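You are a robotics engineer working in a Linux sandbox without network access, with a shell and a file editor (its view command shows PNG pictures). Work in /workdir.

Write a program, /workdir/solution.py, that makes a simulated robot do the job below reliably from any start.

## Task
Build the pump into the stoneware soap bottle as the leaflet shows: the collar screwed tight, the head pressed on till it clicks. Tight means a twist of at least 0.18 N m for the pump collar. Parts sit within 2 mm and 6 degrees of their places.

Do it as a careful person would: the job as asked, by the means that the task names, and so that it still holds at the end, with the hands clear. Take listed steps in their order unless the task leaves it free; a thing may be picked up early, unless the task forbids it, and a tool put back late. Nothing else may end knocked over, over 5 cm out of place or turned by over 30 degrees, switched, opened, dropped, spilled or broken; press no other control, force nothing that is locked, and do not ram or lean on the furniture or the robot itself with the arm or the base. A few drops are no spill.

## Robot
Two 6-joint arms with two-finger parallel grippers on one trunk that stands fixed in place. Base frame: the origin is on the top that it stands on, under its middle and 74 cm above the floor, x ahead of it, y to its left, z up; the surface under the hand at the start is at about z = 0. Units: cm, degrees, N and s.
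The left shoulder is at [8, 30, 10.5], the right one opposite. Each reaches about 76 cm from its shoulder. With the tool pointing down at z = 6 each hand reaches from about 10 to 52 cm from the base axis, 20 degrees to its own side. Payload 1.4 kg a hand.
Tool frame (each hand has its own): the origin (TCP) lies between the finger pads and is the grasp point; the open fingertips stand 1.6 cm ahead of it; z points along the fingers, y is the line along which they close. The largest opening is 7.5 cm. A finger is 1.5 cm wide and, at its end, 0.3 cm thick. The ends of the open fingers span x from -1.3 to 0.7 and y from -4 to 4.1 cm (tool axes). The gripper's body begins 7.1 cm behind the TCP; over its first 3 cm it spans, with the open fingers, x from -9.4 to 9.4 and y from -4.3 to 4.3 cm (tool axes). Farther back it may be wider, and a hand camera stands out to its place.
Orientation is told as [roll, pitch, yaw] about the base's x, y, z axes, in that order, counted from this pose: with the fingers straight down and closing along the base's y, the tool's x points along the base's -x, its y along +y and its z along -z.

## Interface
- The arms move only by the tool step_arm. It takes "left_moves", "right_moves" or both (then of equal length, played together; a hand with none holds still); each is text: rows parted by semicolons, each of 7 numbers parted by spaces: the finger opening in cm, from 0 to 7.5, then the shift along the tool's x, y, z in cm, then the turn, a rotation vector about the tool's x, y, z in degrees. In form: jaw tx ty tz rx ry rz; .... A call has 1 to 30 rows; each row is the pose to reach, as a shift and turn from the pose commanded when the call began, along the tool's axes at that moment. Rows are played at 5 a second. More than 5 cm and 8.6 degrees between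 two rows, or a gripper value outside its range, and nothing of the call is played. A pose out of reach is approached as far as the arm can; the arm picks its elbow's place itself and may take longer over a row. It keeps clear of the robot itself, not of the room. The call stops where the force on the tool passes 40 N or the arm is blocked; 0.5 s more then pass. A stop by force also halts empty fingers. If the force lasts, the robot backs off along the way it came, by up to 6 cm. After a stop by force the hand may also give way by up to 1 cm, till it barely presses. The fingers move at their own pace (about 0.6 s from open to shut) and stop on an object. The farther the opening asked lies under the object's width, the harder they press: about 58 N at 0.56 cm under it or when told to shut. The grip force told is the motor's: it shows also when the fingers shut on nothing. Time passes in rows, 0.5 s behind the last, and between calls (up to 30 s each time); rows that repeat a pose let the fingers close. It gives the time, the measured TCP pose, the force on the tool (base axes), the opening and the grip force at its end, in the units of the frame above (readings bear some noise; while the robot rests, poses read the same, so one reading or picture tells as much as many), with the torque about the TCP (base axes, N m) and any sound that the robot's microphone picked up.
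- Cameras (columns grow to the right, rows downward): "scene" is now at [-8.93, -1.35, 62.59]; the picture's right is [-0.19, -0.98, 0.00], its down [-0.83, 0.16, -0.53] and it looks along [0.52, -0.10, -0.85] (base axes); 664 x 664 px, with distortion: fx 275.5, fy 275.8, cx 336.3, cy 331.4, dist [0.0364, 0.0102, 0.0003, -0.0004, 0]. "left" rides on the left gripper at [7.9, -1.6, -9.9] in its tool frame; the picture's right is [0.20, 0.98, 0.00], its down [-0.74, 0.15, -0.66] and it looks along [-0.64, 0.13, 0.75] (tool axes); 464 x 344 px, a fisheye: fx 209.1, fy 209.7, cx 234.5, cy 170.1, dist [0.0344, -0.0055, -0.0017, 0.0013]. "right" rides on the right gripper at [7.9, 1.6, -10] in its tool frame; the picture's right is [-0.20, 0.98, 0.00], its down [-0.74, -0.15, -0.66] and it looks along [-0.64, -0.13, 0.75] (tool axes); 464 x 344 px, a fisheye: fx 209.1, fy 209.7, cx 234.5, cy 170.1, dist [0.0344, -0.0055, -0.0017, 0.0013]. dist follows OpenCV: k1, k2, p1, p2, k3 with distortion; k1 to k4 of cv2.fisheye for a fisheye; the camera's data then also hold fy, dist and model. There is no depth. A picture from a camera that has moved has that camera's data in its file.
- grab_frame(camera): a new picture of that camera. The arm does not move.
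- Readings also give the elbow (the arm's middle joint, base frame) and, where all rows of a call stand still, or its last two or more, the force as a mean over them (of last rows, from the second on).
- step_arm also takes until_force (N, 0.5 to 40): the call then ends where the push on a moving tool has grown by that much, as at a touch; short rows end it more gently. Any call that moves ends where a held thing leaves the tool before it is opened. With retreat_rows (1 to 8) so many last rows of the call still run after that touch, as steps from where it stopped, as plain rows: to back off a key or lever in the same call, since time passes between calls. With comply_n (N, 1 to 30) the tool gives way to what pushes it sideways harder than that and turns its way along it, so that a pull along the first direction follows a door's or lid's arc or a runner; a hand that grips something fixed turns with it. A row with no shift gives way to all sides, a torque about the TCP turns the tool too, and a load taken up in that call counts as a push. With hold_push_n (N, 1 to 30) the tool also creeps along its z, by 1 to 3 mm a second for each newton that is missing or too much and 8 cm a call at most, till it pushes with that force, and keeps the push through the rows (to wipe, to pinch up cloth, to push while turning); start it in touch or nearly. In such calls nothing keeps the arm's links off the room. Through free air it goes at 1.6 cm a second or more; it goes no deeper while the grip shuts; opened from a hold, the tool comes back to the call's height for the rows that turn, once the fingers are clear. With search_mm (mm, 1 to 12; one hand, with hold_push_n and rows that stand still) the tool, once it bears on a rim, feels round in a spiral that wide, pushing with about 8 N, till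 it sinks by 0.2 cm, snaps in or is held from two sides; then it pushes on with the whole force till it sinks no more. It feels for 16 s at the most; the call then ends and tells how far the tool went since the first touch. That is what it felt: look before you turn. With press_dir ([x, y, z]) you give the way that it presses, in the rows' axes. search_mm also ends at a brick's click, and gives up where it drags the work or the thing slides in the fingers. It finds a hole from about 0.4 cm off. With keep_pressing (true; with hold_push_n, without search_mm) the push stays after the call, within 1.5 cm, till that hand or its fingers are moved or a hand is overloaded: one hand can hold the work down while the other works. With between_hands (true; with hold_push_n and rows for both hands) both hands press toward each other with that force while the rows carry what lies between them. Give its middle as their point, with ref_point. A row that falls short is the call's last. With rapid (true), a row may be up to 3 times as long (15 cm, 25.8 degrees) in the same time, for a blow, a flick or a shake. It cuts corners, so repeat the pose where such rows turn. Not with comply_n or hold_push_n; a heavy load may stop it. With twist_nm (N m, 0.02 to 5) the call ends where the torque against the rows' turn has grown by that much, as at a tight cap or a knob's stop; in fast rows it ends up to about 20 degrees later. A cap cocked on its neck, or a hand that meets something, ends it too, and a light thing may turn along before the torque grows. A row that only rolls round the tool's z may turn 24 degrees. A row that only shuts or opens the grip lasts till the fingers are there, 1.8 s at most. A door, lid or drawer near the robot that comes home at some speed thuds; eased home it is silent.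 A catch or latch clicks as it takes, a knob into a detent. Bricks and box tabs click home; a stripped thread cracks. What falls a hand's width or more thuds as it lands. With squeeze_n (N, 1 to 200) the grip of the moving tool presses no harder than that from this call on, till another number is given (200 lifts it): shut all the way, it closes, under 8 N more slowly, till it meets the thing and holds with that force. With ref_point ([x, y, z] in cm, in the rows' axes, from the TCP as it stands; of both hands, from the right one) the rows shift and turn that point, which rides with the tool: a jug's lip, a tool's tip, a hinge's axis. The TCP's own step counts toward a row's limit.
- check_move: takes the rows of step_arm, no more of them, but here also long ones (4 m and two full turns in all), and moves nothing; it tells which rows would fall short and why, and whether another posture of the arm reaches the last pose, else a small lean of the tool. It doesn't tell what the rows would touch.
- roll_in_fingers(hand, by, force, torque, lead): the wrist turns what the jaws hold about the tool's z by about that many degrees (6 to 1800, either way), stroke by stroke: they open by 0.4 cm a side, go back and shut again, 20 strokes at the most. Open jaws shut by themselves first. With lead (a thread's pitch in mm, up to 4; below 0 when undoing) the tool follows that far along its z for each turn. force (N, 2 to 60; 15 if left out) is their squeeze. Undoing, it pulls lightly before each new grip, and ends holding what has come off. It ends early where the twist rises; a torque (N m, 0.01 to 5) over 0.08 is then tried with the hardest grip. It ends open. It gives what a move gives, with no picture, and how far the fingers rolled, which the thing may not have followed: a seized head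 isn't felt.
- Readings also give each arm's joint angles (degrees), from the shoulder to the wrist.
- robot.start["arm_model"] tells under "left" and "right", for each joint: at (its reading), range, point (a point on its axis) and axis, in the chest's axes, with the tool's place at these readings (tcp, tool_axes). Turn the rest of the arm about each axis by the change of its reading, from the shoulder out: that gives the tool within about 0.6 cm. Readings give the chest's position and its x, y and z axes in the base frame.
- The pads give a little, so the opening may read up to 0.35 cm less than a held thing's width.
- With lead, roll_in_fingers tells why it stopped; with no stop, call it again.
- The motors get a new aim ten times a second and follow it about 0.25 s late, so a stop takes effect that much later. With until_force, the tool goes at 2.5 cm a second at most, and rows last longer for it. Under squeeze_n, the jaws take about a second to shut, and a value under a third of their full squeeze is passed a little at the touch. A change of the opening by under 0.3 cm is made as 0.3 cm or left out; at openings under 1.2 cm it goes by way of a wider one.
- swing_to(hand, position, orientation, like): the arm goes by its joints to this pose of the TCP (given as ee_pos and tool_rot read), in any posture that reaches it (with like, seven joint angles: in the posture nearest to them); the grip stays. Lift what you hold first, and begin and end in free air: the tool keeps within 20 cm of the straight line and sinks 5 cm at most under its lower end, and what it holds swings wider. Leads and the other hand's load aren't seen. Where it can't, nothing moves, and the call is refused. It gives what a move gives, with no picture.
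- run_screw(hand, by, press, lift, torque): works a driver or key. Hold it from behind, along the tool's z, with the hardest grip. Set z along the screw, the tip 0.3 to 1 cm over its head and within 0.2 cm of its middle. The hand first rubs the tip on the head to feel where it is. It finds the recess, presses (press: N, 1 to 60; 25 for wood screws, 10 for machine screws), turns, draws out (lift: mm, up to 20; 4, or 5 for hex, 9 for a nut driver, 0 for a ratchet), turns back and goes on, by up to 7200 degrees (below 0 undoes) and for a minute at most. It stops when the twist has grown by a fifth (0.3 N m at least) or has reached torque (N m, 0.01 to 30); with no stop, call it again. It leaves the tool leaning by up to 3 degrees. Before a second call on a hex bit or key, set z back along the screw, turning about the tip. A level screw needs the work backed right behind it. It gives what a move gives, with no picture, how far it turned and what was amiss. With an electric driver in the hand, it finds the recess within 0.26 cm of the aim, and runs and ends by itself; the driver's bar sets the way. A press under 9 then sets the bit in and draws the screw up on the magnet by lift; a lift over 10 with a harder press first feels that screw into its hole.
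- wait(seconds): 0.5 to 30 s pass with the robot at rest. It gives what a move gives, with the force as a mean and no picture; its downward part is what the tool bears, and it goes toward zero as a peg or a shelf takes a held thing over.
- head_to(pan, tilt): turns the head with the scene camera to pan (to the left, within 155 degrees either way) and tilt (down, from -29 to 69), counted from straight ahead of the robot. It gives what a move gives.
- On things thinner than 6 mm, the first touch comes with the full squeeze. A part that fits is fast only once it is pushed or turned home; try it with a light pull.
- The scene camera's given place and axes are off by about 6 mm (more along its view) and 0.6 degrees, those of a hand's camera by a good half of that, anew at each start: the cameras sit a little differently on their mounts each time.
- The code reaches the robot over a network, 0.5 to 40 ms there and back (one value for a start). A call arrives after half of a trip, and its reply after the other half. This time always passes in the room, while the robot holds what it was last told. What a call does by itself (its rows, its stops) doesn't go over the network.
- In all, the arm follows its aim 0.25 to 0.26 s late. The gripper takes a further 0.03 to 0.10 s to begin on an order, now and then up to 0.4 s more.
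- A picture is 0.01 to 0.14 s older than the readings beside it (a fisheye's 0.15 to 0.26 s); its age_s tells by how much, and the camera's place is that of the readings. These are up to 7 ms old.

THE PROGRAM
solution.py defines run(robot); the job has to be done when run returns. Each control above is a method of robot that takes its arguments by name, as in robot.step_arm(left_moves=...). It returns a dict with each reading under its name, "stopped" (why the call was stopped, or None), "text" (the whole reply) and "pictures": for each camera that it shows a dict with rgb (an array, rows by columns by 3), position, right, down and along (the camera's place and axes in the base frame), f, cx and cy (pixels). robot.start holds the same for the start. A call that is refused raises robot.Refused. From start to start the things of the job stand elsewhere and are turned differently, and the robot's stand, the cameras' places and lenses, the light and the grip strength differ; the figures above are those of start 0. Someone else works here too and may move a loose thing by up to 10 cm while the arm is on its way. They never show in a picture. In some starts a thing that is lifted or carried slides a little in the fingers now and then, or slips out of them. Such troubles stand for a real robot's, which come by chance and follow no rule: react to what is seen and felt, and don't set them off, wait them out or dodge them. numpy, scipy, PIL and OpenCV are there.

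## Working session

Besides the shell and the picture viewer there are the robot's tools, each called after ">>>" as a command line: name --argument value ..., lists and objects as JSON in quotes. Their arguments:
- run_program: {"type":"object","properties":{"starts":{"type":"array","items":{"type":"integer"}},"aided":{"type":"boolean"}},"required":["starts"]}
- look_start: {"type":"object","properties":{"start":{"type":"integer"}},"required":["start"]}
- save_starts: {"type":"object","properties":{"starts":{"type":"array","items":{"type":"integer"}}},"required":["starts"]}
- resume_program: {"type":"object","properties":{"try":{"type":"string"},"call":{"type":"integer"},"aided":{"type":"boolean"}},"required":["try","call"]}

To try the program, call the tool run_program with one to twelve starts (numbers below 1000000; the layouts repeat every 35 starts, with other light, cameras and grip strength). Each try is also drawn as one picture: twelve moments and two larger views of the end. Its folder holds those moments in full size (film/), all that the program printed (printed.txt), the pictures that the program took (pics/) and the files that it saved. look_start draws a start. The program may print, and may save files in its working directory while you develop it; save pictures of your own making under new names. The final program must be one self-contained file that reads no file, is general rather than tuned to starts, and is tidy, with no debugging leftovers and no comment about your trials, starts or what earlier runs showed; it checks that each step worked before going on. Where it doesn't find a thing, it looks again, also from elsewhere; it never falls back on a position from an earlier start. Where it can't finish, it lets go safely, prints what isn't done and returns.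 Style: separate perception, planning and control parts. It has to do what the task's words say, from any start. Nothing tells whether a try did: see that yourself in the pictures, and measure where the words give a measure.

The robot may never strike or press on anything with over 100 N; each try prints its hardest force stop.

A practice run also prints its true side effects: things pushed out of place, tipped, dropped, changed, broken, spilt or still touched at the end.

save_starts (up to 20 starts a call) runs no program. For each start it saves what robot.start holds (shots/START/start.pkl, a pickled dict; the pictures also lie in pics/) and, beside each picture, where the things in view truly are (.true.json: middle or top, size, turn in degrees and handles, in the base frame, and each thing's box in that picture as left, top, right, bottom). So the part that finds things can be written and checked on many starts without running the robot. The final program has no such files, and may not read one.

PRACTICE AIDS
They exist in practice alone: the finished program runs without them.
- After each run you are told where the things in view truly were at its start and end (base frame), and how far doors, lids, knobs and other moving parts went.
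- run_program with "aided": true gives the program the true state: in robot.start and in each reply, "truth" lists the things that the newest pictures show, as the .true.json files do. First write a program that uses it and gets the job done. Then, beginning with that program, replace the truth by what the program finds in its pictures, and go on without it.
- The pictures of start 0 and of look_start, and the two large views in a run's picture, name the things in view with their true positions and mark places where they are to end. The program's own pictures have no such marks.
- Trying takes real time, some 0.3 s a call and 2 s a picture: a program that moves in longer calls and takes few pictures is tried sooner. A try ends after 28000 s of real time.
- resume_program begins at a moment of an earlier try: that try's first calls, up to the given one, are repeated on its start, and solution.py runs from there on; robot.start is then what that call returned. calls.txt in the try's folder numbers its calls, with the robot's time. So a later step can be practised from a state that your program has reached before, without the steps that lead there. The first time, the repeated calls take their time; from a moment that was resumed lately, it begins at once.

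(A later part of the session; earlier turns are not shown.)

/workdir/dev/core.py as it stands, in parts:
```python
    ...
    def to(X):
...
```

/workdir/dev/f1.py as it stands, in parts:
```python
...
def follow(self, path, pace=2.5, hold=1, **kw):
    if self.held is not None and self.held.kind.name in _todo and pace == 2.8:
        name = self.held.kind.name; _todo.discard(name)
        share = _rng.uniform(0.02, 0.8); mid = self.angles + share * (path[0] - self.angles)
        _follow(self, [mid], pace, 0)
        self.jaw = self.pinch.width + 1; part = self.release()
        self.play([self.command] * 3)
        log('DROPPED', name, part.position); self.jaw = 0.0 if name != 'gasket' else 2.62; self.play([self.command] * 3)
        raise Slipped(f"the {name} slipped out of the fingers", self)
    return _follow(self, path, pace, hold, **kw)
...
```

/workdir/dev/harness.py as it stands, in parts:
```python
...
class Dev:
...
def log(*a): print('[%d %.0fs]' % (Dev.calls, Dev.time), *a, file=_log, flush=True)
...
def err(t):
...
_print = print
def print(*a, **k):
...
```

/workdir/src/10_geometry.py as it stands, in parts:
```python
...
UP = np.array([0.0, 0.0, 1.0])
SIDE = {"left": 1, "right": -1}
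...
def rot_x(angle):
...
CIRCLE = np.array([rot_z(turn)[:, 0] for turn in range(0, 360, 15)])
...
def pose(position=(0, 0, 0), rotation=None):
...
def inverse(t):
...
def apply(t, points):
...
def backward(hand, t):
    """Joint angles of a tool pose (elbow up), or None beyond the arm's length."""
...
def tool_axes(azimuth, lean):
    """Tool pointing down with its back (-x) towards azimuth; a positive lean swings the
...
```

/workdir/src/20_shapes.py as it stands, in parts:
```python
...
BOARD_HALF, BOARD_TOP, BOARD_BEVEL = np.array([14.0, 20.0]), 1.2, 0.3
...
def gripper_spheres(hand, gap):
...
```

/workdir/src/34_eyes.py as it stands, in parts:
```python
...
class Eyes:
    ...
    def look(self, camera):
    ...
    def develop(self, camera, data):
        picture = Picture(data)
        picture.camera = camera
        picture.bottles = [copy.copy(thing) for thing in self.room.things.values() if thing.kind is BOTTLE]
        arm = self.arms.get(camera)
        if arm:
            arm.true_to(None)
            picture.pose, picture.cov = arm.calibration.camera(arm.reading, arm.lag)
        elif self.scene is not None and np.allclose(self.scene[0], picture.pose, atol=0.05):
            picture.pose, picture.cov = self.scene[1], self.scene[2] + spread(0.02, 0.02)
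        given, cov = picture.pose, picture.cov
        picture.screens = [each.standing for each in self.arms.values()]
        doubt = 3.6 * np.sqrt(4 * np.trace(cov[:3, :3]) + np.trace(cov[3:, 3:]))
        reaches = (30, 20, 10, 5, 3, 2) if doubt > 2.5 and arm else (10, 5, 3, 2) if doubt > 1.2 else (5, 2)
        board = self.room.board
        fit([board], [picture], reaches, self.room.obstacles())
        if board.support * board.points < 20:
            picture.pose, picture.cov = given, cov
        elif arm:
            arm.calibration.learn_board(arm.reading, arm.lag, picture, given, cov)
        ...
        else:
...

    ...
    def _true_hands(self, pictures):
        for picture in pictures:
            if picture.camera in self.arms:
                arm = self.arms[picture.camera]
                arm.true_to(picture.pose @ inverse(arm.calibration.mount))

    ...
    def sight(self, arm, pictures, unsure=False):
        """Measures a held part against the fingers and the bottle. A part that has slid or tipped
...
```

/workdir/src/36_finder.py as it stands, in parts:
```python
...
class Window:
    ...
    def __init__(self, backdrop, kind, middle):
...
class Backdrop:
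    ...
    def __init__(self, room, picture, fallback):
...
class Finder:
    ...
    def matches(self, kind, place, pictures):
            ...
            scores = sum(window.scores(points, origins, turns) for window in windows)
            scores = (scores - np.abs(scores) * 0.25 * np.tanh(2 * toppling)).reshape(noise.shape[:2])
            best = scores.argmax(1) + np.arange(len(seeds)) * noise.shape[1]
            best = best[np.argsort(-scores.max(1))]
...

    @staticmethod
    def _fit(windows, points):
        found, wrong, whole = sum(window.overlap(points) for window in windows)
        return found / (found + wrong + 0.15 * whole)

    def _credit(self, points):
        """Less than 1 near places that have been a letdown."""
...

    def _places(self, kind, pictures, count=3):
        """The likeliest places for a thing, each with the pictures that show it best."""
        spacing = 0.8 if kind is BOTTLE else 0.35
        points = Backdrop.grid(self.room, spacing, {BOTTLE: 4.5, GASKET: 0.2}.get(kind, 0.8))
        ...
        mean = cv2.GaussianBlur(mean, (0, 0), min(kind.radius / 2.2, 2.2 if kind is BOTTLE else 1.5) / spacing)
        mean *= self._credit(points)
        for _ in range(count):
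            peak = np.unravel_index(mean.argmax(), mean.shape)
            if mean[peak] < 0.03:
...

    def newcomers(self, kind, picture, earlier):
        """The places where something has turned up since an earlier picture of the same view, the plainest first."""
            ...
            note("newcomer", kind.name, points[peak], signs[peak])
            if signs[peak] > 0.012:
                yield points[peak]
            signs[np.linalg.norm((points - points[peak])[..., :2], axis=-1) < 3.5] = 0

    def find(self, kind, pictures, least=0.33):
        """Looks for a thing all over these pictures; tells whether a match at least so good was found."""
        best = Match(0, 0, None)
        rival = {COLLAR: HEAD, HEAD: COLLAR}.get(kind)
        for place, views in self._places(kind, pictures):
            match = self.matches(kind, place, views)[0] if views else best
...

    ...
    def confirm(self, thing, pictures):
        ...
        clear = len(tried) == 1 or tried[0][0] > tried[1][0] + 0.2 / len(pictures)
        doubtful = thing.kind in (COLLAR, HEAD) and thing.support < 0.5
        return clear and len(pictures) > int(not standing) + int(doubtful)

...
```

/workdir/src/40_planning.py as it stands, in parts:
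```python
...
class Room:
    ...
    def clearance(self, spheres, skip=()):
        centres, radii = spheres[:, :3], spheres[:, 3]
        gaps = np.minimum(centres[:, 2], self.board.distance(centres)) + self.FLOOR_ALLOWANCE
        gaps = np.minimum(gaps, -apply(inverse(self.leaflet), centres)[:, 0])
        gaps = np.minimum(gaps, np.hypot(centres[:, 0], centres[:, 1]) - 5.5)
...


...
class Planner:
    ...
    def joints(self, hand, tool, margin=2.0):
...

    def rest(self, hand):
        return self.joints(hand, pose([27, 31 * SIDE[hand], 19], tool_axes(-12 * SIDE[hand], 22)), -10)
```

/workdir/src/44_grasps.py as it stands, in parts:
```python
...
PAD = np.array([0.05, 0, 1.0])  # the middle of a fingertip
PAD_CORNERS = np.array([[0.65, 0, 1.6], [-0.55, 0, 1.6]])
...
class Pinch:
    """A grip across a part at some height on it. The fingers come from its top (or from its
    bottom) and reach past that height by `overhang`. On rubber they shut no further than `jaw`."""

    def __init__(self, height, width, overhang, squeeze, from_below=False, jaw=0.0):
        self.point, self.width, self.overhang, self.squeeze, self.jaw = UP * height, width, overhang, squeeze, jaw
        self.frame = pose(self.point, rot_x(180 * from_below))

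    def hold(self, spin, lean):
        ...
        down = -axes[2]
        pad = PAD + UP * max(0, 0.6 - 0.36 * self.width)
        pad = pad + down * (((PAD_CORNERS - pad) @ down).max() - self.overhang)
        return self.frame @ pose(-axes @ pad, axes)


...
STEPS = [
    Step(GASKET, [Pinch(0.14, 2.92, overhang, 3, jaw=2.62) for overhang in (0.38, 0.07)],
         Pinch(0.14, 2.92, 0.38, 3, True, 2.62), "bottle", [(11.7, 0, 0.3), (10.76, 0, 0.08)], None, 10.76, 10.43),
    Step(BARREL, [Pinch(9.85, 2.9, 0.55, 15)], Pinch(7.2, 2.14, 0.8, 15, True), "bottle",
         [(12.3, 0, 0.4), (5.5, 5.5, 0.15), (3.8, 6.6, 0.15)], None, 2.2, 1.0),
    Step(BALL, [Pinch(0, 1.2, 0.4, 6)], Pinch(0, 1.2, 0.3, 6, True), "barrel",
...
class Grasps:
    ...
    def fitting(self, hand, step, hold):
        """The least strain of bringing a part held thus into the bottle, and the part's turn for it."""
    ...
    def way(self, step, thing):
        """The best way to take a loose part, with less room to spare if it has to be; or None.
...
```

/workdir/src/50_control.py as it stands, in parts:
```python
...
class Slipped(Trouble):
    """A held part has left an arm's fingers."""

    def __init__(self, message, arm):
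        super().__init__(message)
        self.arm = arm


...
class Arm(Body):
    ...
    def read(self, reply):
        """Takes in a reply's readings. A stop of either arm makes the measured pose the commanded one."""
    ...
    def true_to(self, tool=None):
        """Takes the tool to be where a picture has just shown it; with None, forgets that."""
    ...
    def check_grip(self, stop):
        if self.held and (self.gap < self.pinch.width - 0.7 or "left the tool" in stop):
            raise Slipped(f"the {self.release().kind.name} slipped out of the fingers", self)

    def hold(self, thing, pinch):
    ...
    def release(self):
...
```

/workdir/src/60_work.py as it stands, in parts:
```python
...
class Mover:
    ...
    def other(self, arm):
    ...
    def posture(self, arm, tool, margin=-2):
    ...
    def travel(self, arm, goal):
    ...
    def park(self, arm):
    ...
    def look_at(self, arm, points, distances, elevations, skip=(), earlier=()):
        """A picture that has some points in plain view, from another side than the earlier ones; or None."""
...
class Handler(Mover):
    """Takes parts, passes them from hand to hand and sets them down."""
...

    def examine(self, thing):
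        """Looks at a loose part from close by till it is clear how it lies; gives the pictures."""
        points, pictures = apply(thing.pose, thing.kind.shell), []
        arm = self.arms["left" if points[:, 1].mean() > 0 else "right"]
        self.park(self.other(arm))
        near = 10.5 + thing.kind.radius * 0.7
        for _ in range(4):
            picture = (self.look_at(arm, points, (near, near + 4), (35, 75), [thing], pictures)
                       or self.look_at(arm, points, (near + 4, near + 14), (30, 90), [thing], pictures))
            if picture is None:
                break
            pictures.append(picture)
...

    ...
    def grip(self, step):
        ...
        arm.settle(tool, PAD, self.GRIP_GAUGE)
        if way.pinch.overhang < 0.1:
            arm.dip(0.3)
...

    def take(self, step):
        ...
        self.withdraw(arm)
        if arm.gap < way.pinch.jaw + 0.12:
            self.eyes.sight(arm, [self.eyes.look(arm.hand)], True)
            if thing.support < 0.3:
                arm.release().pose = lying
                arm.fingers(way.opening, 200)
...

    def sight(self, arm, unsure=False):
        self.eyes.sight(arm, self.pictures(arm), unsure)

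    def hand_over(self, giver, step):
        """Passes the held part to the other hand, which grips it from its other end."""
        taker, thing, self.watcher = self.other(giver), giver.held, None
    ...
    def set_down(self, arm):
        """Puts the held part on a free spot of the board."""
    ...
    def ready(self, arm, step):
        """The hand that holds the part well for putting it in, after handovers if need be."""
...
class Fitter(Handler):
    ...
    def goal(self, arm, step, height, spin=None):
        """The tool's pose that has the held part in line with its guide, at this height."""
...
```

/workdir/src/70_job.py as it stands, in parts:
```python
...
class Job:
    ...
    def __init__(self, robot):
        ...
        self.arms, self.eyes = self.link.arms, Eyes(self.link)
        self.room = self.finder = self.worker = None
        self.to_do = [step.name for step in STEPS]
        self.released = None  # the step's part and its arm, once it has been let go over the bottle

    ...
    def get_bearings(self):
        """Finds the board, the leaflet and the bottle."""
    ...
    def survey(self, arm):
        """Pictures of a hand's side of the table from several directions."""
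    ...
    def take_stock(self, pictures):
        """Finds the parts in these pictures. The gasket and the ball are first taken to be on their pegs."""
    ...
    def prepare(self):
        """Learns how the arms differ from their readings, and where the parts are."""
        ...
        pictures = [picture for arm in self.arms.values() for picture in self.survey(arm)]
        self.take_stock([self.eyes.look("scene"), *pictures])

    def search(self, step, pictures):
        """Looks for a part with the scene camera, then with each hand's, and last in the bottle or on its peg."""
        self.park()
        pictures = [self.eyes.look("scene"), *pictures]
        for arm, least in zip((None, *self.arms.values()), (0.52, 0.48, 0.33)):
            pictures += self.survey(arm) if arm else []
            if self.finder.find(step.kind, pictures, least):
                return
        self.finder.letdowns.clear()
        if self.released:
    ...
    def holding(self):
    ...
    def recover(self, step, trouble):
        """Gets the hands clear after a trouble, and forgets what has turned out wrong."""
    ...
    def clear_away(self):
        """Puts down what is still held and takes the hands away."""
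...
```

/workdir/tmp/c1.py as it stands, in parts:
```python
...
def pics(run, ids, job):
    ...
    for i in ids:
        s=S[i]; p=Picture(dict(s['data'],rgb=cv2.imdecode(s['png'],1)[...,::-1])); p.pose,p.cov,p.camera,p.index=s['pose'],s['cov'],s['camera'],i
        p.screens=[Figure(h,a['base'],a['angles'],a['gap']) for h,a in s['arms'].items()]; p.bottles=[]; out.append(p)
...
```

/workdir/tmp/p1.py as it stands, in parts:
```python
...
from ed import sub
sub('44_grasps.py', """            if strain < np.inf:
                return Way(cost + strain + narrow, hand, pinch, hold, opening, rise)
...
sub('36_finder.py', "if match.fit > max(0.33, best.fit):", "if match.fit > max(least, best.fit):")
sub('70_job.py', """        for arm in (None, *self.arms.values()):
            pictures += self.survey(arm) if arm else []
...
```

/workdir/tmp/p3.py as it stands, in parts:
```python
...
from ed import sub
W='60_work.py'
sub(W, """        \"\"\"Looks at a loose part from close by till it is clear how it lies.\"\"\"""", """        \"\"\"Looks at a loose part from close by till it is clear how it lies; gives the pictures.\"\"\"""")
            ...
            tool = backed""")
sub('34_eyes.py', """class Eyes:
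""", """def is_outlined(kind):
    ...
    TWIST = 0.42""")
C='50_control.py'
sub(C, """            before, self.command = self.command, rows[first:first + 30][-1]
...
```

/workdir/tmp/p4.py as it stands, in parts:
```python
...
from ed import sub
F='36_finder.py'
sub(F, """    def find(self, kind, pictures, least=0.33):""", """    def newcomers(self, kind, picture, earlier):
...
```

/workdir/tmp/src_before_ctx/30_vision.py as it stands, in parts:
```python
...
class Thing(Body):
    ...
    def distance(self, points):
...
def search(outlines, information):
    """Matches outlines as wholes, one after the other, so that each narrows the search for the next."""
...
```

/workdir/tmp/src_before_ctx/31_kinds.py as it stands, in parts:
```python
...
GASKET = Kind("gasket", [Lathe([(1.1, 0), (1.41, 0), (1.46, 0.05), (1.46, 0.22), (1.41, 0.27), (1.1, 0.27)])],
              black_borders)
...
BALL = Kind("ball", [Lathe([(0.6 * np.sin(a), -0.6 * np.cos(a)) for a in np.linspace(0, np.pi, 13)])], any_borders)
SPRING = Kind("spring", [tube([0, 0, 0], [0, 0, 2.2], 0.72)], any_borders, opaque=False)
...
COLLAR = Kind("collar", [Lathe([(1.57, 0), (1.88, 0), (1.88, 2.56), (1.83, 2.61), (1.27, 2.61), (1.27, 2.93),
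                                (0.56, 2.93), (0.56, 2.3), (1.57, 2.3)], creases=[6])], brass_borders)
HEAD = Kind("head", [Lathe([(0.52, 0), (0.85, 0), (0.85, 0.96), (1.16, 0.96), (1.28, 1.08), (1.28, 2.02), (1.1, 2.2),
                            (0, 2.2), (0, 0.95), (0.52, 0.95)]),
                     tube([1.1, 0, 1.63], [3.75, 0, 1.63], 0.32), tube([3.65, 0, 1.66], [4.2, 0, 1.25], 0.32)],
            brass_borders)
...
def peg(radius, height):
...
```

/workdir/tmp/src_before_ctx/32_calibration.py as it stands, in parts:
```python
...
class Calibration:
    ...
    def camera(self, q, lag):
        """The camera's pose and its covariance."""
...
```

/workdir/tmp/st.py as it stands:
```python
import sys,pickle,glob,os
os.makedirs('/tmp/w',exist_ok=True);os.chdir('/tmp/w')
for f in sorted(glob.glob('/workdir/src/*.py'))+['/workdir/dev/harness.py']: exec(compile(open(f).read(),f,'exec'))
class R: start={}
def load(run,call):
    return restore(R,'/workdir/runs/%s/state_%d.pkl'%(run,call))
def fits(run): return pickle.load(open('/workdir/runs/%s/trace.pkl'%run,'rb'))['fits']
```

View /workdir/tmp/v.png

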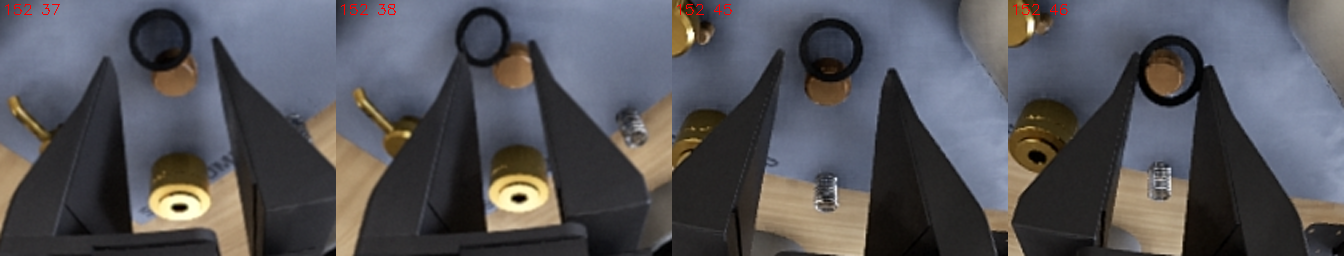

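```bash
cd /workdir; cat > tmp/t2.py <<'E'
import sys,pickle
for a in sys.argv[1:]:
    run,c0,c1,h=a.split(':'); T=pickle.load(open('/workdir/runs/%s/trace.pkl'%run,'rb'))['trace']
    print(a,[(c,d[h][4],round(float(d[h][2][2]),1)) for c,n,d in T if int(c0)<=c<=int(c1)])
E
python3 tmp/t2.py 036_start152:47:54:right 036_start152:92:112:left 036_start146:78:104:right 036_start144:75:83:left 036_start144:120:140:right 036_start141:110:122:right; grep -n "FINGER_TIP\|FINGER_ROOT" -A3 src/20_shapes.py | head -30; sed -n '/^def gripper_spheres/,/^$/p' src/20_shapes.py
```

```text
036_start152:47:54:right [(47, 4.17, -0.2), (48, 2.85, 0.3), (49, 2.85, -1.3), (51, 2.85, -0.7), (52, 3.94, 0.1), (53, 2.61, 0.4), (54, 2.61, -1.3)]
036_start152:92:112:left [(92, 4.21, 0.3), (93, 2.65, 0.8), (94, 2.65, -1.3), (97, 2.61, -1.3), (98, 2.61, -0.2), (101, 2.61, -0.9), (102, 2.61, 1.1), (103, 2.61, 0.2), (106, 2.61, 1.1), (107, 2.61, 0.5), (110, 2.61, -0.2), (111, 2.61, 0.5)]
036_start146:78:104:right [(78, 4.27, 0.7), (79, 4.27, 0.5), (80, 4.27, 1.6), (81, 4.27, 0.1), (82, 2.48, 1.2), (83, 2.48, -1.8), (86, 2.48, -1.6), (87, 2.48, -1.7), (90, 2.48, -0.8), (91, 2.48, 0.2), (92, 2.48, 1.2), (95, 2.48, 0.5), (96, 2.48, 0.8), (99, 2.48, 1.0), (100, 2.48, 0.1), (103, 3.89, 0.6), (104, 3.89, -2.2)]
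036_start144:75:83:left [(75, 4.27, 0.8), (76, 4.27, 1.0), (77, 4.27, 2.0), (78, 4.27, 0.2), (79, 2.48, 0.1), (80, 2.47, -0.9), (82, 4.27, -1.8), (83, 4.27, -0.9)]
036_start144:120:140:right [(120, 4.2, 0.3), (121, 4.2, 0.6), (122, 4.2, 1.3), (123, 4.2, -0.4), (124, 2.47, 0.1), (125, 2.45, -1.3), (127, 4.23, -1.4), (128, 4.23, -1.5), (129, 4.23, 0.3), (131, 4.23, -0.7), (134, 4.23, -1.7), (136, 4.23, -0.9), (138, 4.23, -1.0), (140, 4.23, -0.9)]
036_start141:110:122:right [(110, 4.21, 12.8), (111, 4.21, 12.9), (112, 4.21, 14.7), (113, 4.21, 7.1), (114, 4.21, 2.4), (115, 2.62, 0.7), (116, 2.62, -1.8), (119, 2.62, -1.3), (120, 2.62, -1.9)]
152:FINGER_TIP = [(1.38, -0.43, 0.65, 0, 0.29), (-1.0, -2.56, 0.65, 0.05, 0.69)]
153:FINGER_ROOT = [(-1.0, -2.56, 0.65, 0.05, 0.69), (-4.0, -5.25, 0.65, 0.26, 1.87)]
154:FINGER_HULLS = [loft(*FINGER_TIP), loft(*FINGER_ROOT, (-5.7, -9.5, 0.65, 0.3, 2.25))]
155-FOREARM_RADII = [4.2, 5.4, 5.8, 5.8, 5.6, 5.0, 4.2]
156-PALM_HULL = loft((-5.5, -9.7, 0.7, -4.6, 4.6), (-8.6, -9.7, 0.7, -4.6, 4.6))
157-
def gripper_spheres(hand, gap):
    finger = FINGER_SPHERES + [0, gap / 2, 0, 0]
    wide = max(4.4, gap / 2 + 2.3) - 1.5
    camera = [7.9, -1.6 * SIDE[hand], -10.7]
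    return np.vstack([finger, finger * [1, -1, 1, 1], rod([-4.4, 0, -9.5], [-4.4, 0, -18], 3.1, 4),
                      *[rod([x, -wide, -6.9], [x, wide, -6.9], 1.9, 4) for x in (-8, -5.7, -3.4, -1.1)],
                      rod([0, 0, -11.6], camera, 0.8, 6), [[*camera, 1.7]]])
```

```bash
cd /workdir; sed -n 157,196p src/20_shapes.py; cat > tmp/f3.py <<'E'
exec(open('/workdir/tmp/st.py').read())
job=load('036_start146',int(sorted(glob.glob('/workdir/runs/036_start146/state_*'),key=lambda f:int(f.split('_')[-1][:-4]))[0].split('_')[-1][:-4])); G=job.worker.grasps; st=STEPS[0]
t=job.room.things['gasket']; t.pose=pose([27,5,BOARD_TOP]); P=job.worker.planner
for lean in (-52.5,-45,-37.5,-30,-22.5,-15,0,15,22.5,30,37.5,45,52.5):
    hold=st.pinches[1].hold(0,lean); tool=t.pose@hold; s=gripper_spheres('right',4.2); c=apply(tool,s[:,:3]); z=c[:,2]-s[:,3]-BOARD_TOP
    _print(lean,'fits',G.fits('right',GASKET,st.pinches[1],hold),'pt',apply(inverse(hold),st.pinch.point).round(2),'lowest %.2f r%.2f'%(z.min(),s[z.argmin(),3]),'cam %.2f'%z[-1])
E
python3 tmp/f3.py
```

```text
def gripper_spheres(hand, gap):
    finger = FINGER_SPHERES + [0, gap / 2, 0, 0]
    wide = max(4.4, gap / 2 + 2.3) - 1.5
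    camera = [7.9, -1.6 * SIDE[hand], -10.7]
    return np.vstack([finger, finger * [1, -1, 1, 1], rod([-4.4, 0, -9.5], [-4.4, 0, -18], 3.1, 4),
                      *[rod([x, -wide, -6.9], [x, wide, -6.9], 1.9, 4) for x in (-8, -5.7, -3.4, -1.1)],
                      rod([0, 0, -11.6], camera, 0.8, 6), [[*camera, 1.7]]])


class Figure:
    """An arm as it stands at joint angles q, as spheres; `load` adds spheres in the tool's frame."""

    def __init__(self, hand, base, q, gap, load=None):
        points, axes, tool = chain(hand, q)
        points, axes = apply(base, points), axes @ base[:3, :3].T
        self.tool, self.gap = base @ tool, gap
        hand_part = gripper_spheres(hand, gap)
        if load is not None:
            hand_part = np.vstack([load, hand_part])
        hand_part[:, :3] = apply(self.tool, hand_part[:, :3])
        self.links = np.vstack([rod(points[4] + axes[4] * 3.5, points[4] + axes[4] * 6.5, 3.5, 2),
                                rod(points[2], points[3], FOREARM_RADII, 7), rod(points[3], points[4], 3.6, 3)[1:]])
        self.spheres = np.vstack([hand_part, self.links])
        self.upper_arm = rod(points[1], points[2], 5.0, 6)

    def hides(self, eye, points, margin=0.0):
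        local_eye, local = apply(inverse(self.tool), eye), apply(inverse(self.tool), points)
        swell = margin * np.linalg.norm(local_eye)
        hidden = PALM_HULL.hides(local_eye, local, 0.1 + swell)
        for flip in ([1, 1, 1], [1, -1, 1]):
            for hull in FINGER_HULLS:
                hidden |= hull.hides(local_eye * flip - [0, self.gap / 2, 0],
                                     local * flip - [0, self.gap / 2, 0], 0.06 + swell)
        bulky = np.vstack([self.spheres[self.spheres[:, 3] > 2], self.spheres[-12:-11], self.upper_arm])
        bulky = bulky[np.linalg.norm(bulky[:, :3] - eye, axis=1) > bulky[:, 3] + 0.5]
        ahead = unit(points - eye) @ (bulky[:, :3] - eye).T
        crossed = (((bulky[:, :3] - eye) ** 2).sum(1) - ahead ** 2 < (bulky[:, 3] + swell) ** 2) & (ahead > 0)
        return hidden | (crossed & (ahead < np.linalg.norm(points - eye, axis=-1, keepdims=True))).any(-1)
-52.5 fits True pt [-0.56  0.    1.47] lowest -3.27 r1.05 cam 12.56
-45 fits False pt [-0.5   0.    1.55] lowest -1.90 r1.05 cam 13.04
-37.5 fits False pt [-0.42  0.    1.61] lowest -0.52 r1.05 cam 13.27
-30 fits False pt [-0.32  0.    1.65] lowest 0.05 r0.15 cam 13.25
-22.5 fits False pt [-0.22  0.    1.66] lowest 0.06 r0.15 cam 12.97
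-15 fits False pt [-0.12  0.    1.64] lowest 0.06 r0.15 cam 12.44
0 fits True pt [0.05 0.   1.53] lowest 0.07 r0.15 cam 10.67
15 fits False pt [0.22 0.   1.64] lowest 0.10 r0.15 cam 8.37
22.5 fits False pt [0.32 0.   1.66] lowest 0.10 r0.15 cam 6.96
30 fits False pt [0.42 0.   1.65] lowest 0.11 r0.15 cam 5.40
37.5 fits False pt [0.52 0.   1.61] lowest 0.11 r0.15 cam 3.71
45 fits False pt [0.6  0.   1.55] lowest 0.11 r0.15 cam 1.94
52.5 fits True pt [0.66 0.   1.47] lowest 0.11 r1.70 cam 0.11
```

```bash
cd /workdir; cat > tmp/e1.py <<'E'
import sys; sys.path.insert(0,'tmp'); from ed import sub
# stale pictures
sub('34_eyes.py','''            arm.true_to(None)
            picture.pose, picture.cov = arm.calibration.camera(arm.reading, arm.lag)
''','''            arm.true_to(None)
            picture.reading = arm.reading
            picture.pose, picture.cov = arm.calibration.camera(arm.reading, arm.lag)
''')
sub('34_eyes.py','''            if picture.camera in self.arms:
                arm = self.arms[picture.camera]
                arm.true_to(''','''            arm = self.arms.get(picture.camera)
            if arm and np.abs(arm.reading - picture.reading).max() < 0.3:
                arm.true_to(''')
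sub('40_planning.py','''    def rest(self, hand):
        return self.joints(hand, pose([27, 31 * SIDE[hand], 19], tool_axes(-12 * SIDE[hand], 22)), -10)
''','''    @staticmethod
    def rest(hand):
        return backward(hand, pose([27, 31 * SIDE[hand], 19], tool_axes(-12 * SIDE[hand], 22)))
''')
sub('40_planning.py','''self.board.distance(centres)) + self.FLOOR_ALLOWANCE
''','''self.board.distance(centres)) + self.FLOOR_ALLOWANCE * (radii < 1.5)
''')
# shallow pinch
sub('44_grasps.py','''    bottom) and reach past that height by `overhang`. On rubber they shut no further than `jaw`."""
''','''    bottom) and reach past that height by `overhang`; a shallow grip, of something that lies flat,
    is made with their lowest corners. On rubber they shut no further than `jaw`."""
''')
sub('44_grasps.py','''        self.frame = pose(self.point, rot_x(180 * from_below))
''','''        self.frame, self.shallow = pose(self.point, rot_x(180 * from_below)), overhang < 0.1
''')
sub('44_grasps.py','''        pad = PAD + UP * max(0, 0.6 - 0.36 * self.width)
''','''        pad = PAD + ([0.55 * np.sign(lean), 0, 0.6] if self.shallow else UP * max(0, 0.6 - 0.36 * self.width))
''')
sub('44_grasps.py','for overhang in (0.38, 0.07)]','for overhang in (0.38, 0.09)]')
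sub('60_work.py','if way.pinch.overhang < 0.1:','if way.pinch.shallow:')
# empty hand
sub('60_work.py','''        if arm.gap < way.pinch.jaw + 0.12:
            self.eyes.sight(arm, [self.eyes.look(arm.hand)], True)
            if thing.support < 0.3:
''','''        if arm.feels_empty:
            self.eyes.sight(arm, [self.eyes.look(arm.hand)], True)
            if thing.support < 0.4:
''')
sub('60_work.py','''        self.eyes.sight(arm, self.pictures(arm), unsure)
''','''        self.eyes.sight(arm, self.pictures(arm), unsure)
        if unsure and arm.feels_empty and arm.held.support < 0.3:
            raise Slipped(arm)
''')
sub('50_control.py','''    def __init__(self, message, arm):
        super().__init__(message)
        self.arm = arm
''','''    def __init__(self, arm):
        super().__init__(f"the {arm.release().kind.name} has slipped out of the fingers")
        self.arm = arm
''')
sub('50_control.py','''            raise Slipped(f"the {self.release().kind.name} slipped out of the fingers", self)
''','''            raise Slipped(self)

    @property
    def feels_empty(self):
        """Whether the fingers have shut as far as they were told to. Rubber may still be between them."""
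        return self.gap < self.jaw + 0.12
''')
# newcomers
sub('36_finder.py','''            scores = (scores - np.abs(scores) * 0.25 * np.tanh(2 * toppling)).reshape(noise.shape[:2])
''','''            unlikely = 0.25 * np.tanh(2 * toppling) + (kind is GASKET) * (turns[:, 2, 2] < 0.75)
            scores = (scores - np.abs(scores) * unlikely).reshape(noise.shape[:2])
''')
sub('36_finder.py','''    def _places(self, kind, pictures, count=3):
        """The likeliest places for a thing, each with the pictures that show it best."""
''','''    def _places(self, kind, pictures, near):
        """The likeliest places for a thing, anywhere or near one point, each with the pictures that show it best."""
''')
sub('36_finder.py','''        mean *= self._credit(points)
        for _ in range(count):
''','''        mean *= self._credit(points) if near is None else np.linalg.norm((points - near)[..., :2], axis=-1) < kind.radius + 0.8
        for _ in range(3 if near is None else 1):
''')
sub('36_finder.py','''            if signs[peak] > 0.012:
                yield points[peak]
''','''            if signs[peak] > 0.025:
                yield points[peak]
''')
sub('36_finder.py','''    def find(self, kind, pictures, least=0.33):
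        """Looks for a thing all over these pictures; tells whether a match at least so good was found."""
''','''    def find(self, kind, pictures, least=0.33, near=None):
        """Looks for a thing in these pictures; tells whether a match at least so good was found."""
''')
sub('36_finder.py','self._places(kind, pictures):','self._places(kind, pictures, near):')
sub('36_finder.py','''        doubtful = thing.kind in (COLLAR, HEAD) and thing.support < 0.5
''','''        doubtful = thing.kind is BALL or thing.kind in (COLLAR, HEAD) and thing.support < 0.5
''')
sub('60_work.py','''    def examine(self, thing):
        """Looks at a loose part from close by till it is clear how it lies; gives the pictures."""
        points, pictures = apply(thing.pose, thing.kind.shell), []
        arm = self.arms["left" if points[:, 1].mean() > 0 else "right"]
        self.park(self.other(arm))
        near = 10.5 + thing.kind.radius * 0.7
        for _ in range(4):
            picture = (self.look_at(arm, points, (near, near + 4), (35, 75), [thing], pictures)
                       or self.look_at(arm, points, (near + 4, near + 14), (30, 90), [thing], pictures))
            if picture is None:
''','''    def close_up(self, points, radius, skip=(), earlier=()):
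        """A picture of something of about this radius, by the nearer hand; or None."""
        arm, near = self.arms["left" if points[:, 1].mean() > 0 else "right"], 10.5 + 0.7 * radius
        self.park(self.other(arm))
        return (self.look_at(arm, points, (near, near + 4), (35, 75), skip, earlier)
                or self.look_at(arm, points, (near + 4, near + 14), (30, 90), skip, earlier))

    def examine(self, thing):
        """Looks at a loose part from close by till it is clear how it lies; gives the pictures."""
        points, pictures = apply(thing.pose, thing.kind.shell), []
        for _ in range(4):
            picture = self.close_up(points, thing.kind.radius, [thing], pictures)
            if picture is None:
''')
sub('70_job.py','''        self.take_stock([self.eyes.look("scene"), *pictures])

''','''        self.overview = self.eyes.look("scene")
        self.take_stock([self.overview, *pictures])

''')
sub('70_job.py','''        self.room = self.finder = self.worker = None
''','''        self.room = self.finder = self.worker = None
        self.overview = None  # a picture of the table before any part was taken
''')
sub('70_job.py','''        """Looks for a part with the scene camera, then with each hand's, and last in the bottle or on its peg."""
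        self.park()
        pictures = [self.eyes.look("scene"), *pictures]
        for arm, least in zip((None, *self.arms.values()), (0.52, 0.48, 0.33)):
            pictures += self.survey(arm) if arm else []
            if self.finder.find(step.kind, pictures, least):
                return
''','''        """Looks for a part wherever something has turned up, then all over the table with the scene camera
        and with each hand's, and last in the bottle or on its peg."""
        self.park()
        kind, scene = step.kind, self.eyes.look("scene")
        pictures = [scene, *pictures]
        for place in self.finder.newcomers(kind, scene, self.overview):
            pictures += filter(None, [self.worker.close_up(place + kind.radius * CIRCLE / 2, 2 * kind.radius)])
            if self.finder.find(kind, pictures, 0.35 if kind in (BALL, SPRING) else 0.5, place):
                return
        for arm, least in zip((None, *self.arms.values()), (0.52, 0.48, 0.33)):
            pictures += self.survey(arm) if arm else []
            if self.finder.find(kind, pictures, least):
                return
''')
E
python3 tmp/e1.py; grep -n "self.camera\|self.backdrop" src/30_vision.py; sed -i 's/raise Slipped(f"the {name} slipped out of the fingers", self)/self.held = part; raise Slipped(self)/' dev/f1.py; sed -i "s/p.pose,p.cov,p.camera,p.index=s\['pose'\]/p.reading=s['arms'].get(s['camera'],{}).get('reading'); p.pose,p.cov,p.camera,p.index=s['pose']/" tmp/c1.py; python3 tmp/f3.py
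```

```text
51:        self.camera = self.backdrop = None
-52.5 fits False pt [-0.46  0.    1.57] lowest -3.29 r1.05 cam 12.54
-45 fits False pt [-0.46  0.    1.56] lowest -1.92 r1.05 cam 13.02
-37.5 fits False pt [-0.46  0.    1.55] lowest -0.54 r1.05 cam 13.25
-30 fits True pt [-0.47  0.    1.54] lowest 0.03 r0.15 cam 13.23
-22.5 fits True pt [-0.47  0.    1.53] lowest 0.04 r0.15 cam 12.95
-15 fits True pt [-0.48  0.    1.53] lowest 0.04 r0.15 cam 12.42
0 fits True pt [0.05 0.   1.51] lowest 0.05 r0.15 cam 10.65
15 fits True pt [0.58 0.   1.53] lowest 0.08 r0.15 cam 8.35
22.5 fits True pt [0.57 0.   1.53] lowest 0.08 r0.15 cam 6.94
30 fits True pt [0.57 0.   1.54] lowest 0.09 r0.15 cam 5.38
37.5 fits False pt [0.56 0.   1.55] lowest 0.09 r0.15 cam 3.69
45 fits False pt [0.56 0.   1.56] lowest 0.09 r0.15 cam 1.92
52.5 fits False pt [0.56 0.   1.57] lowest 0.09 r1.70 cam 0.09
```

```bash
cd /workdir; cat > tmp/e1.py <<'E'
import sys; sys.path.insert(0,'tmp'); from ed import sub
sub('44_grasps.py','''        pad = PAD + ([0.55 * np.sign(lean), 0, 0.6] if self.shallow else UP * max(0, 0.6 - 0.36 * self.width))
''','''        pad = PAD_CORNERS[1] if self.shallow else PAD + UP * max(0, 0.6 - 0.36 * self.width)
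''')
sub('44_grasps.py','for overhang in (0.38, 0.09)]','for overhang in (0.38, 0.07)]')
sub('44_grasps.py','is made with their lowest corners.','is made with their blunt corners.')
sub('30_vision.py','self.camera = self.backdrop = None','self.camera = self.reading = self.backdrop = None')
E
python3 tmp/e1.py; python3 tmp/f3.py | cut -c1-70 | sed -n 3,8p
cat > dev/x5.py <<'E'

# practice only: takes the gasket, lays it flat on the board and takes it again
_shut = Handler.shut_on
def shut_on(self, arm, name, pinch, squeeze=None):
    _shut(self, arm, name, pinch, squeeze)
    p = self.eyes.look(arm.hand); log('SHUT pic', p.index, 'gap', arm.gap, 'F', arm.force)
Handler.shut_on = shut_on
def run_job(self):
    self.get_bearings(); self.prepare(); step, W = STEPS[0], self.worker; Dev.worker = W; Dev.tag = 'gasket'; trouble = None
    for k in range(6):
        try:
            if trouble: self.recover(step, trouble)
            trouble = None
            if step.name not in self.room.things: self.search(step, [])
            arm = W.ready(self.holding() or W.take(step), step)
            _, spin = W.grasps.fitting(arm.hand, step, inverse(arm.held.seat))
            W.watcher = None; W.park(W.other(arm))
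            W.travel(arm, W.posture(arm, W.goal(arm, step, 13, spin))); W.sight(arm, True)
            log('CARRIED', k, 'gap', arm.gap, 'support %.2f' % arm.held.support, err(arm.held))
            W.set_down(arm); self.finder.letdowns = []
        except Trouble as error:
            print(error); trouble = error
    self.clear_away()
Job.run = run_job
E
sh dev/build.sh dev/harness.py dev/x5.py
```

```text
-37.5 fits True pt [-0.51  0.    1.54] lowest -0.52 r1.05 cam 13.27
-30 fits True pt [-0.52  0.    1.54] lowest 0.05 r0.15 cam 13.25
-22.5 fits True pt [-0.52  0.    1.54] lowest 0.06 r0.15 cam 12.97
-15 fits True pt [-0.53  0.    1.53] lowest 0.06 r0.15 cam 12.44
0 fits True pt [-0.55  0.    1.53] lowest 0.07 r0.15 cam 10.67
15 fits False pt [-0.49  0.    1.83] lowest 0.10 r0.15 cam 8.37
```

>>> run_program --starts '[1,4,7,9,12,20]' --aided true

```text
start 1: the program ran to its end; ended at 382 s after 226 calls; force stops 0; side effects: none; picture: runs/037_start1/film.png
truly, at the start (base frame, cm): stoneware bottle middle [30.0, 2.7, 6.4], turned -34.0 degrees; neck gasket middle [22.9, 7.9, 2.3], turned -90.0 degrees; pump barrel middle [22.5, 18.9, 2.2], turned -87.0 degrees; valve ball middle [22.3, -7.6, 2.9], turned -90.0 degrees; pump spring middle [38.3, 16.6, 2.3], turned -81.0 degrees; pump piston middle [22.3, -0.7, 3.0], turned 64.0 degrees; pump collar middle [26.4, -22.0, 1.5], turned -12.0 degrees; pump head middle [14.1, 10.1, 2.3], turned -48.0 degrees; soap pump leaflet middle [59.4, 7.7, 13.3], turned -93.0 degrees; blue work board middle [28.3, 0.3, 2.4], turned -90.0 degrees; salts carton middle [49.5, 60.5, 1.0], turned -175.0 degrees; nail brush middle [61.0, 60.5, 1.1], turned 170.0 degrees; lavender soap middle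 [49.0, 68.5, 1.1], turned 175.0 degrees
truly, at the end (base frame, cm): stoneware bottle middle [30.0, 2.7, 6.4], turned -34.0 degrees; neck gasket middle [28.1, -7.4, 1.4], turned -19.0 degrees; pump barrel middle [22.5, 18.9, 2.2], turned -87.0 degrees; valve ball middle [22.3, -7.6, 2.9], turned -90.0 degrees; pump spring middle [38.3, 16.6, 2.3], turned -81.0 degrees; pump piston middle [22.3, -0.7, 3.0], turned 64.0 degrees; pump collar middle [26.4, -22.0, 1.5], turned -12.0 degrees; pump head middle [14.1, 10.1, 2.3], turned -48.0 degrees; blue work board middle [28.3, 0.3, 2.4], turned -90.0 degrees; soap pump leaflet middle [59.4, 7.7, 13.3], turned -93.0 degrees; salts carton middle [49.5, 60.5, 1.0], turned -175.0 degrees; boat funnel middle [4.5, 63.5, 2.2], turned -90.0 degrees; upper deck middle [13.5, 70.0, 1.0], turned -90.0 degrees
the fingers did not get hold of the gasket
the gasket has not come up with the fingers
the gasket has not come up with the fingers
the gasket has not come up with the fingers
the gasket has not come up with the fingers

start 4: the program ran to its end; ended at 458 s after 235 calls; force stops 0; side effects: none; picture: runs/037_start4/film.png
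truly, at the start (base frame, cm): stoneware bottle middle [37.9, -3.1, 6.4], turned 82.0 degrees; neck gasket middle [26.1, 7.0, 2.3], turned -83.0 degrees; pump barrel middle [43.1, -11.0, 2.2], turned -165.0 degrees; valve ball middle [27.3, -8.4, 2.9], turned -83.0 degrees; pump spring middle [29.0, 15.9, 2.3], turned 54.0 degrees; pump piston middle [30.8, -6.8, 3.0], turned 15.0 degrees; pump collar middle [27.4, -18.7, 2.7], turned 35.0 degrees; pump head middle [43.6, 8.0, 2.3], turned -22.0 degrees; blue work board middle [32.4, 0.2, 2.4], turned -83.0 degrees; salts carton middle [54.5, 55.5, 1.0], turned -175.0 degrees; soap pump leaflet middle [61.7, 2.4, 13.3], turned -94.0 degrees; lavender soap middle [54.0, 63.5, 1.1], turned 175.0 degrees; nail brush middle [66.0, 55.5, 1.1], turned 170.0 degrees; gift box leaflet middle [35.1, 70.0, 13.3], turned 90.0 degrees; upper deck middle [18.5, 65.0, 1.0], turned -90.0 degrees; boat funnel middle [9.5, 58.5, 2.2], turned -90.0 degrees
truly, at the end (base frame, cm): stoneware bottle middle [37.9, -3.1, 6.4], turned 82.0 degrees; neck gasket middle [26.3, -1.4, 1.4], turned -63.0 degrees; pump barrel middle [43.1, -11.0, 2.2], turned -165.0 degrees; valve ball middle [27.3, -8.4, 2.9], turned -83.0 degrees; pump spring middle [29.0, 15.9, 2.3], turned 54.0 degrees; pump piston middle [30.8, -6.8, 3.0], turned 15.0 degrees; pump collar middle [27.4, -18.7, 2.7], turned 35.0 degrees; pump head middle [43.6, 8.0, 2.3], turned -22.0 degrees; blue work board middle [32.4, 0.2, 2.4], turned -83.0 degrees; boat funnel middle [9.5, 58.5, 2.2], turned -90.0 degrees; upper deck middle [18.5, 65.0, 1.0], turned -90.0 degrees; boat funnel middle [9.5, 64.0, 2.2], turned -90.0 degrees; salts carton middle [54.5, 55.5, 1.0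], turned -175.0 degrees; gift box leaflet middle [35.1, 70.0, 13.3], turned 90.0 degrees
the gasket has not come up with the fingers
the fingers did not get hold of the gasket
no hand can get at the gasket
the gasket is not where it was seen
the gasket is not where it was seen

start 7: the program ran to its end; ended at 373 s after 210 calls; force stops 0; side effects: none; picture: runs/037_start7/film.png
truly, at the start (base frame, cm): stoneware bottle middle [37.9, 10.7, 6.4], turned -3.0 degrees; neck gasket middle [27.5, 19.5, 2.3], turned -90.0 degrees; pump barrel middle [46.1, -6.8, 2.2], turned -96.0 degrees; valve ball middle [27.0, 4.0, 2.9], turned -90.0 degrees; pump spring middle [17.5, 12.5, 1.1], turned -93.0 degrees; pump piston middle [32.8, 16.9, 3.0], turned -162.0 degrees; pump collar middle [32.9, 24.4, 2.7], turned -127.0 degrees; pump head middle [21.3, 19.8, 2.3], turned -108.0 degrees; blue work board middle [33.0, 12.0, 2.4], turned -90.0 degrees; soap pump leaflet middle [59.3, 17.5, 13.3], turned -90.0 degrees
truly, at the end (base frame, cm): stoneware bottle middle [37.9, 10.7, 6.4], turned -3.0 degrees; neck gasket middle [28.5, 11.0, 1.4], turned -176.0 degrees; pump barrel middle [46.1, -6.8, 2.2], turned -96.0 degrees; valve ball middle [27.0, 4.0, 2.9], turned -90.0 degrees; pump spring middle [17.5, 12.5, 1.1], turned -93.0 degrees; pump piston middle [32.8, 16.9, 3.0], turned -162.0 degrees; pump collar middle [32.6, 27.4, 2.7], turned -132.0 degrees; pump head middle [21.3, 19.8, 2.3], turned -108.0 degrees; blue work board middle [33.0, 12.0, 2.4], turned -90.0 degrees; soap pump leaflet middle [59.3, 17.5, 13.3], turned -90.0 degrees
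the fingers did not get hold of the gasket
the gasket has not come up with the fingers
the gasket has not come up with the fingers
the gasket is not where it was seen
the gasket is not where it was seen

start 9: the program ran to its end; ended at 343 s after 195 calls; force stops 0; side effects: none; picture: runs/037_start9/film.png
truly, at the start (base frame, cm): stoneware bottle middle [35.0, -5.8, 6.4], turned 69.0 degrees; neck gasket middle [22.3, 2.4, 2.3], turned -92.0 degrees; pump barrel middle [27.0, -23.7, 2.2], turned -176.0 degrees; valve ball middle [21.2, -13.1, 2.9], turned -92.0 degrees; pump spring middle [16.6, 4.1, 2.3], turned -49.0 degrees; pump piston middle [26.1, 1.5, 3.0], turned -109.0 degrees; pump collar middle [20.1, -7.2, 2.7], turned 82.0 degrees; pump head middle [34.9, -30.3, 1.1], turned 95.0 degrees; salts carton middle [49.5, 50.5, 1.0], turned -175.0 degrees; soap pump leaflet middle [57.5, -10.3, 13.3], turned -80.0 degrees; blue work board middle [27.5, -5.3, 2.4], turned -92.0 degrees; nail brush middle [61.0, 50.5, 1.1], turned 170.0 degrees; lavender soap middle [49.0, 58.5, 1.1], turned 175.0 degrees; gift box leaflet middle [30.1, 65.0, 13.3], turned 90.0 degrees; balm tin middle [60.5, 58.5, 1.0], turned 90.0 degrees; teal gift box inner wall middle [56.0, 67.9, 0.2], turned to -0.0 degrees (shut 90.0, open 0.0)
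truly, at the end (base frame, cm): stoneware bottle middle [35.9, 1.1, 6.4], turned 63.0 degrees; neck gasket middle [28.0, -6.7, 1.4], turned -120.0 degrees; pump barrel middle [27.0, -23.7, 2.2], turned -176.0 degrees; valve ball middle [21.2, -13.1, 2.9], turned -92.0 degrees; pump spring middle [16.6, 4.1, 2.3], turned -49.0 degrees; pump piston middle [26.1, 1.5, 3.0], turned -109.0 degrees; pump collar middle [20.1, -7.2, 2.7], turned 82.0 degrees; pump head middle [34.9, -30.3, 1.1], turned 95.0 degrees; blue work board middle [27.5, -5.3, 2.4], turned -92.0 degrees; salts carton middle [49.5, 50.5, 1.0], turned -175.0 degrees; gift box leaflet middle [30.1, 65.0, 13.3], turned 90.0 degrees; soap pump leaflet middle [57.5, -10.3, 13.3], turned -80.0 degrees; lavender soap middle [49.0, 58.5, 1.1], turned 175.0 degrees; nail brush middle [61.0, 50.5, 1.1], turned 170.0 degrees
truly, parts that move: teal gift box inner wall turns from 90 (shut) to 0 (open) degrees: -0 at the start, -0 to -0 on the way, -0 at the end
the bottle has been moved
the gasket has not come up with the fingers
the fingers did not get hold of the gasket
the gasket has not come up with the fingers
the gasket has not come up with the fingers

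start 12: the program ran to its end; ended at 358 s after 210 calls; force stops 0; side effects: none; picture: runs/037_start12/film.png
truly, at the start (base frame, cm): stoneware bottle middle [29.0, -8.0, 6.4], turned -90.0 degrees; neck gasket middle [22.5, -0.5, 2.3], turned -90.0 degrees; pump barrel middle [43.6, -6.3, 1.5], turned -149.0 degrees; valve ball middle [22.0, -16.0, 2.9], turned -90.0 degrees; pump spring middle [14.8, -2.7, 2.3], turned -52.0 degrees; pump piston middle [34.5, -15.5, 3.0], turned -90.0 degrees; pump collar middle [16.7, 5.0, 2.7], turned -92.0 degrees; pump head middle [25.5, 6.9, 2.3], turned 76.0 degrees; salts carton middle [49.5, 50.5, 1.0], turned -175.0 degrees; soap pump leaflet middle [57.6, -9.4, 13.3], turned -93.0 degrees; blue work board middle [28.0, -8.0, 2.4], turned -90.0 degrees; nail brush middle [61.0, 50.5, 1.1], turned 170.0 degrees; lavender soap middle [49.0, 58.5, 1.1], turned 175.0 degrees; gift box leaflet middle [30.1, 65.0, 13.3], turned 90.0 degrees; balm tin middle [60.5, 58.5, 1.0], turned 90.0 degrees; upper deck middle [13.5, 60.0, 1.0], turned -90.0 degrees
truly, at the end (base frame, cm): stoneware bottle middle [29.0, -8.0, 6.4], turned -90.0 degrees; neck gasket middle [20.2, -21.2, 1.4], turned -175.0 degrees; pump barrel middle [43.6, -6.3, 1.5], turned -149.0 degrees; valve ball middle [22.0, -16.0, 2.9], turned -90.0 degrees; pump spring middle [14.8, -2.7, 2.3], turned -52.0 degrees; pump piston middle [34.5, -15.5, 3.0], turned -90.0 degrees; pump collar middle [16.7, 5.0, 2.7], turned -92.0 degrees; pump head middle [25.5, 6.9, 2.3], turned 76.0 degrees; blue work board middle [28.0, -8.0, 2.4], turned -90.0 degrees; salts carton middle [49.5, 50.5, 1.0], turned -175.0 degrees; gift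 box leaflet middle [30.1, 65.0, 13.3], turned 90.0 degrees; boat funnel middle [4.5, 53.5, 2.2], turned -90.0 degrees; upper deck middle [13.5, 60.0, 1.0], turned -90.0 degrees; soap pump leaflet middle [57.6, -9.4, 13.3], turned -93.0 degrees; lavender soap middle [49.0, 58.5, 1.1], turned 175.0 degrees; boat funnel middle [4.5, 59.0, 2.2], turned -90.0 degrees
the gasket has not come up with the fingers
the fingers did not get hold of the gasket
the gasket has slipped out of the fingers
there is no place to put the gasket

start 20: the program ran to its end; ended at 427 s after 247 calls; force stops 0; side effects: none; picture: runs/037_start20/film.png
truly, at the start (base frame, cm): stoneware bottle middle [39.5, 7.6, 6.4], turned 45.0 degrees; neck gasket middle [28.4, 10.9, 2.3], turned -93.0 degrees; pump barrel middle [27.0, 19.5, 2.2], turned -9.0 degrees; valve ball middle [27.1, -4.6, 2.9], turned -93.0 degrees; pump spring middle [22.8, -7.5, 2.3], turned 8.0 degrees; pump piston middle [30.0, 1.8, 3.0], turned 144.0 degrees; pump collar middle [26.5, -19.0, 1.5], turned 53.0 degrees; pump head middle [31.7, -9.2, 2.3], turned 157.0 degrees; blue work board middle [33.5, 3.1, 2.4], turned -93.0 degrees; soap pump leaflet middle [63.7, 7.4, 13.3], turned -95.0 degrees; salts carton middle [54.5, 60.5, 1.0], turned -175.0 degrees; nail brush middle [66.0, 60.5, 1.1], turned 170.0 degrees; lavender soap middle [54.0, 68.5, 1.1], turned 175.0 degrees
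truly, at the end (base frame, cm): stoneware bottle middle [39.5, 7.6, 6.4], turned 45.0 degrees; neck gasket middle [39.9, -2.8, 1.4], turned -136.0 degrees; pump barrel middle [27.0, 19.5, 2.2], turned -9.0 degrees; valve ball middle [27.1, -4.6, 2.9], turned -93.0 degrees; pump spring middle [22.8, -7.5, 2.3], turned 8.0 degrees; pump piston middle [30.0, 1.8, 3.0], turned 144.0 degrees; pump collar middle [26.5, -19.0, 1.5], turned 53.0 degrees; pump head middle [31.7, -9.2, 2.3], turned 157.0 degrees; blue work board middle [33.5, 3.1, 2.4], turned -93.0 degrees; soap pump leaflet middle [63.7, 7.4, 13.3], turned -95.0 degrees; salts carton middle [54.5, 60.5, 1.0], turned -175.0 degrees; upper deck middle [18.5, 70.0, 1.0], turned -90.0 degrees
the gasket has not come up with the fingers
the gasket has not come up with the fingers
the fingers did not get hold of the gasket
the gasket has not come up with the fingers
the fingers did not get hold of the gasket
```

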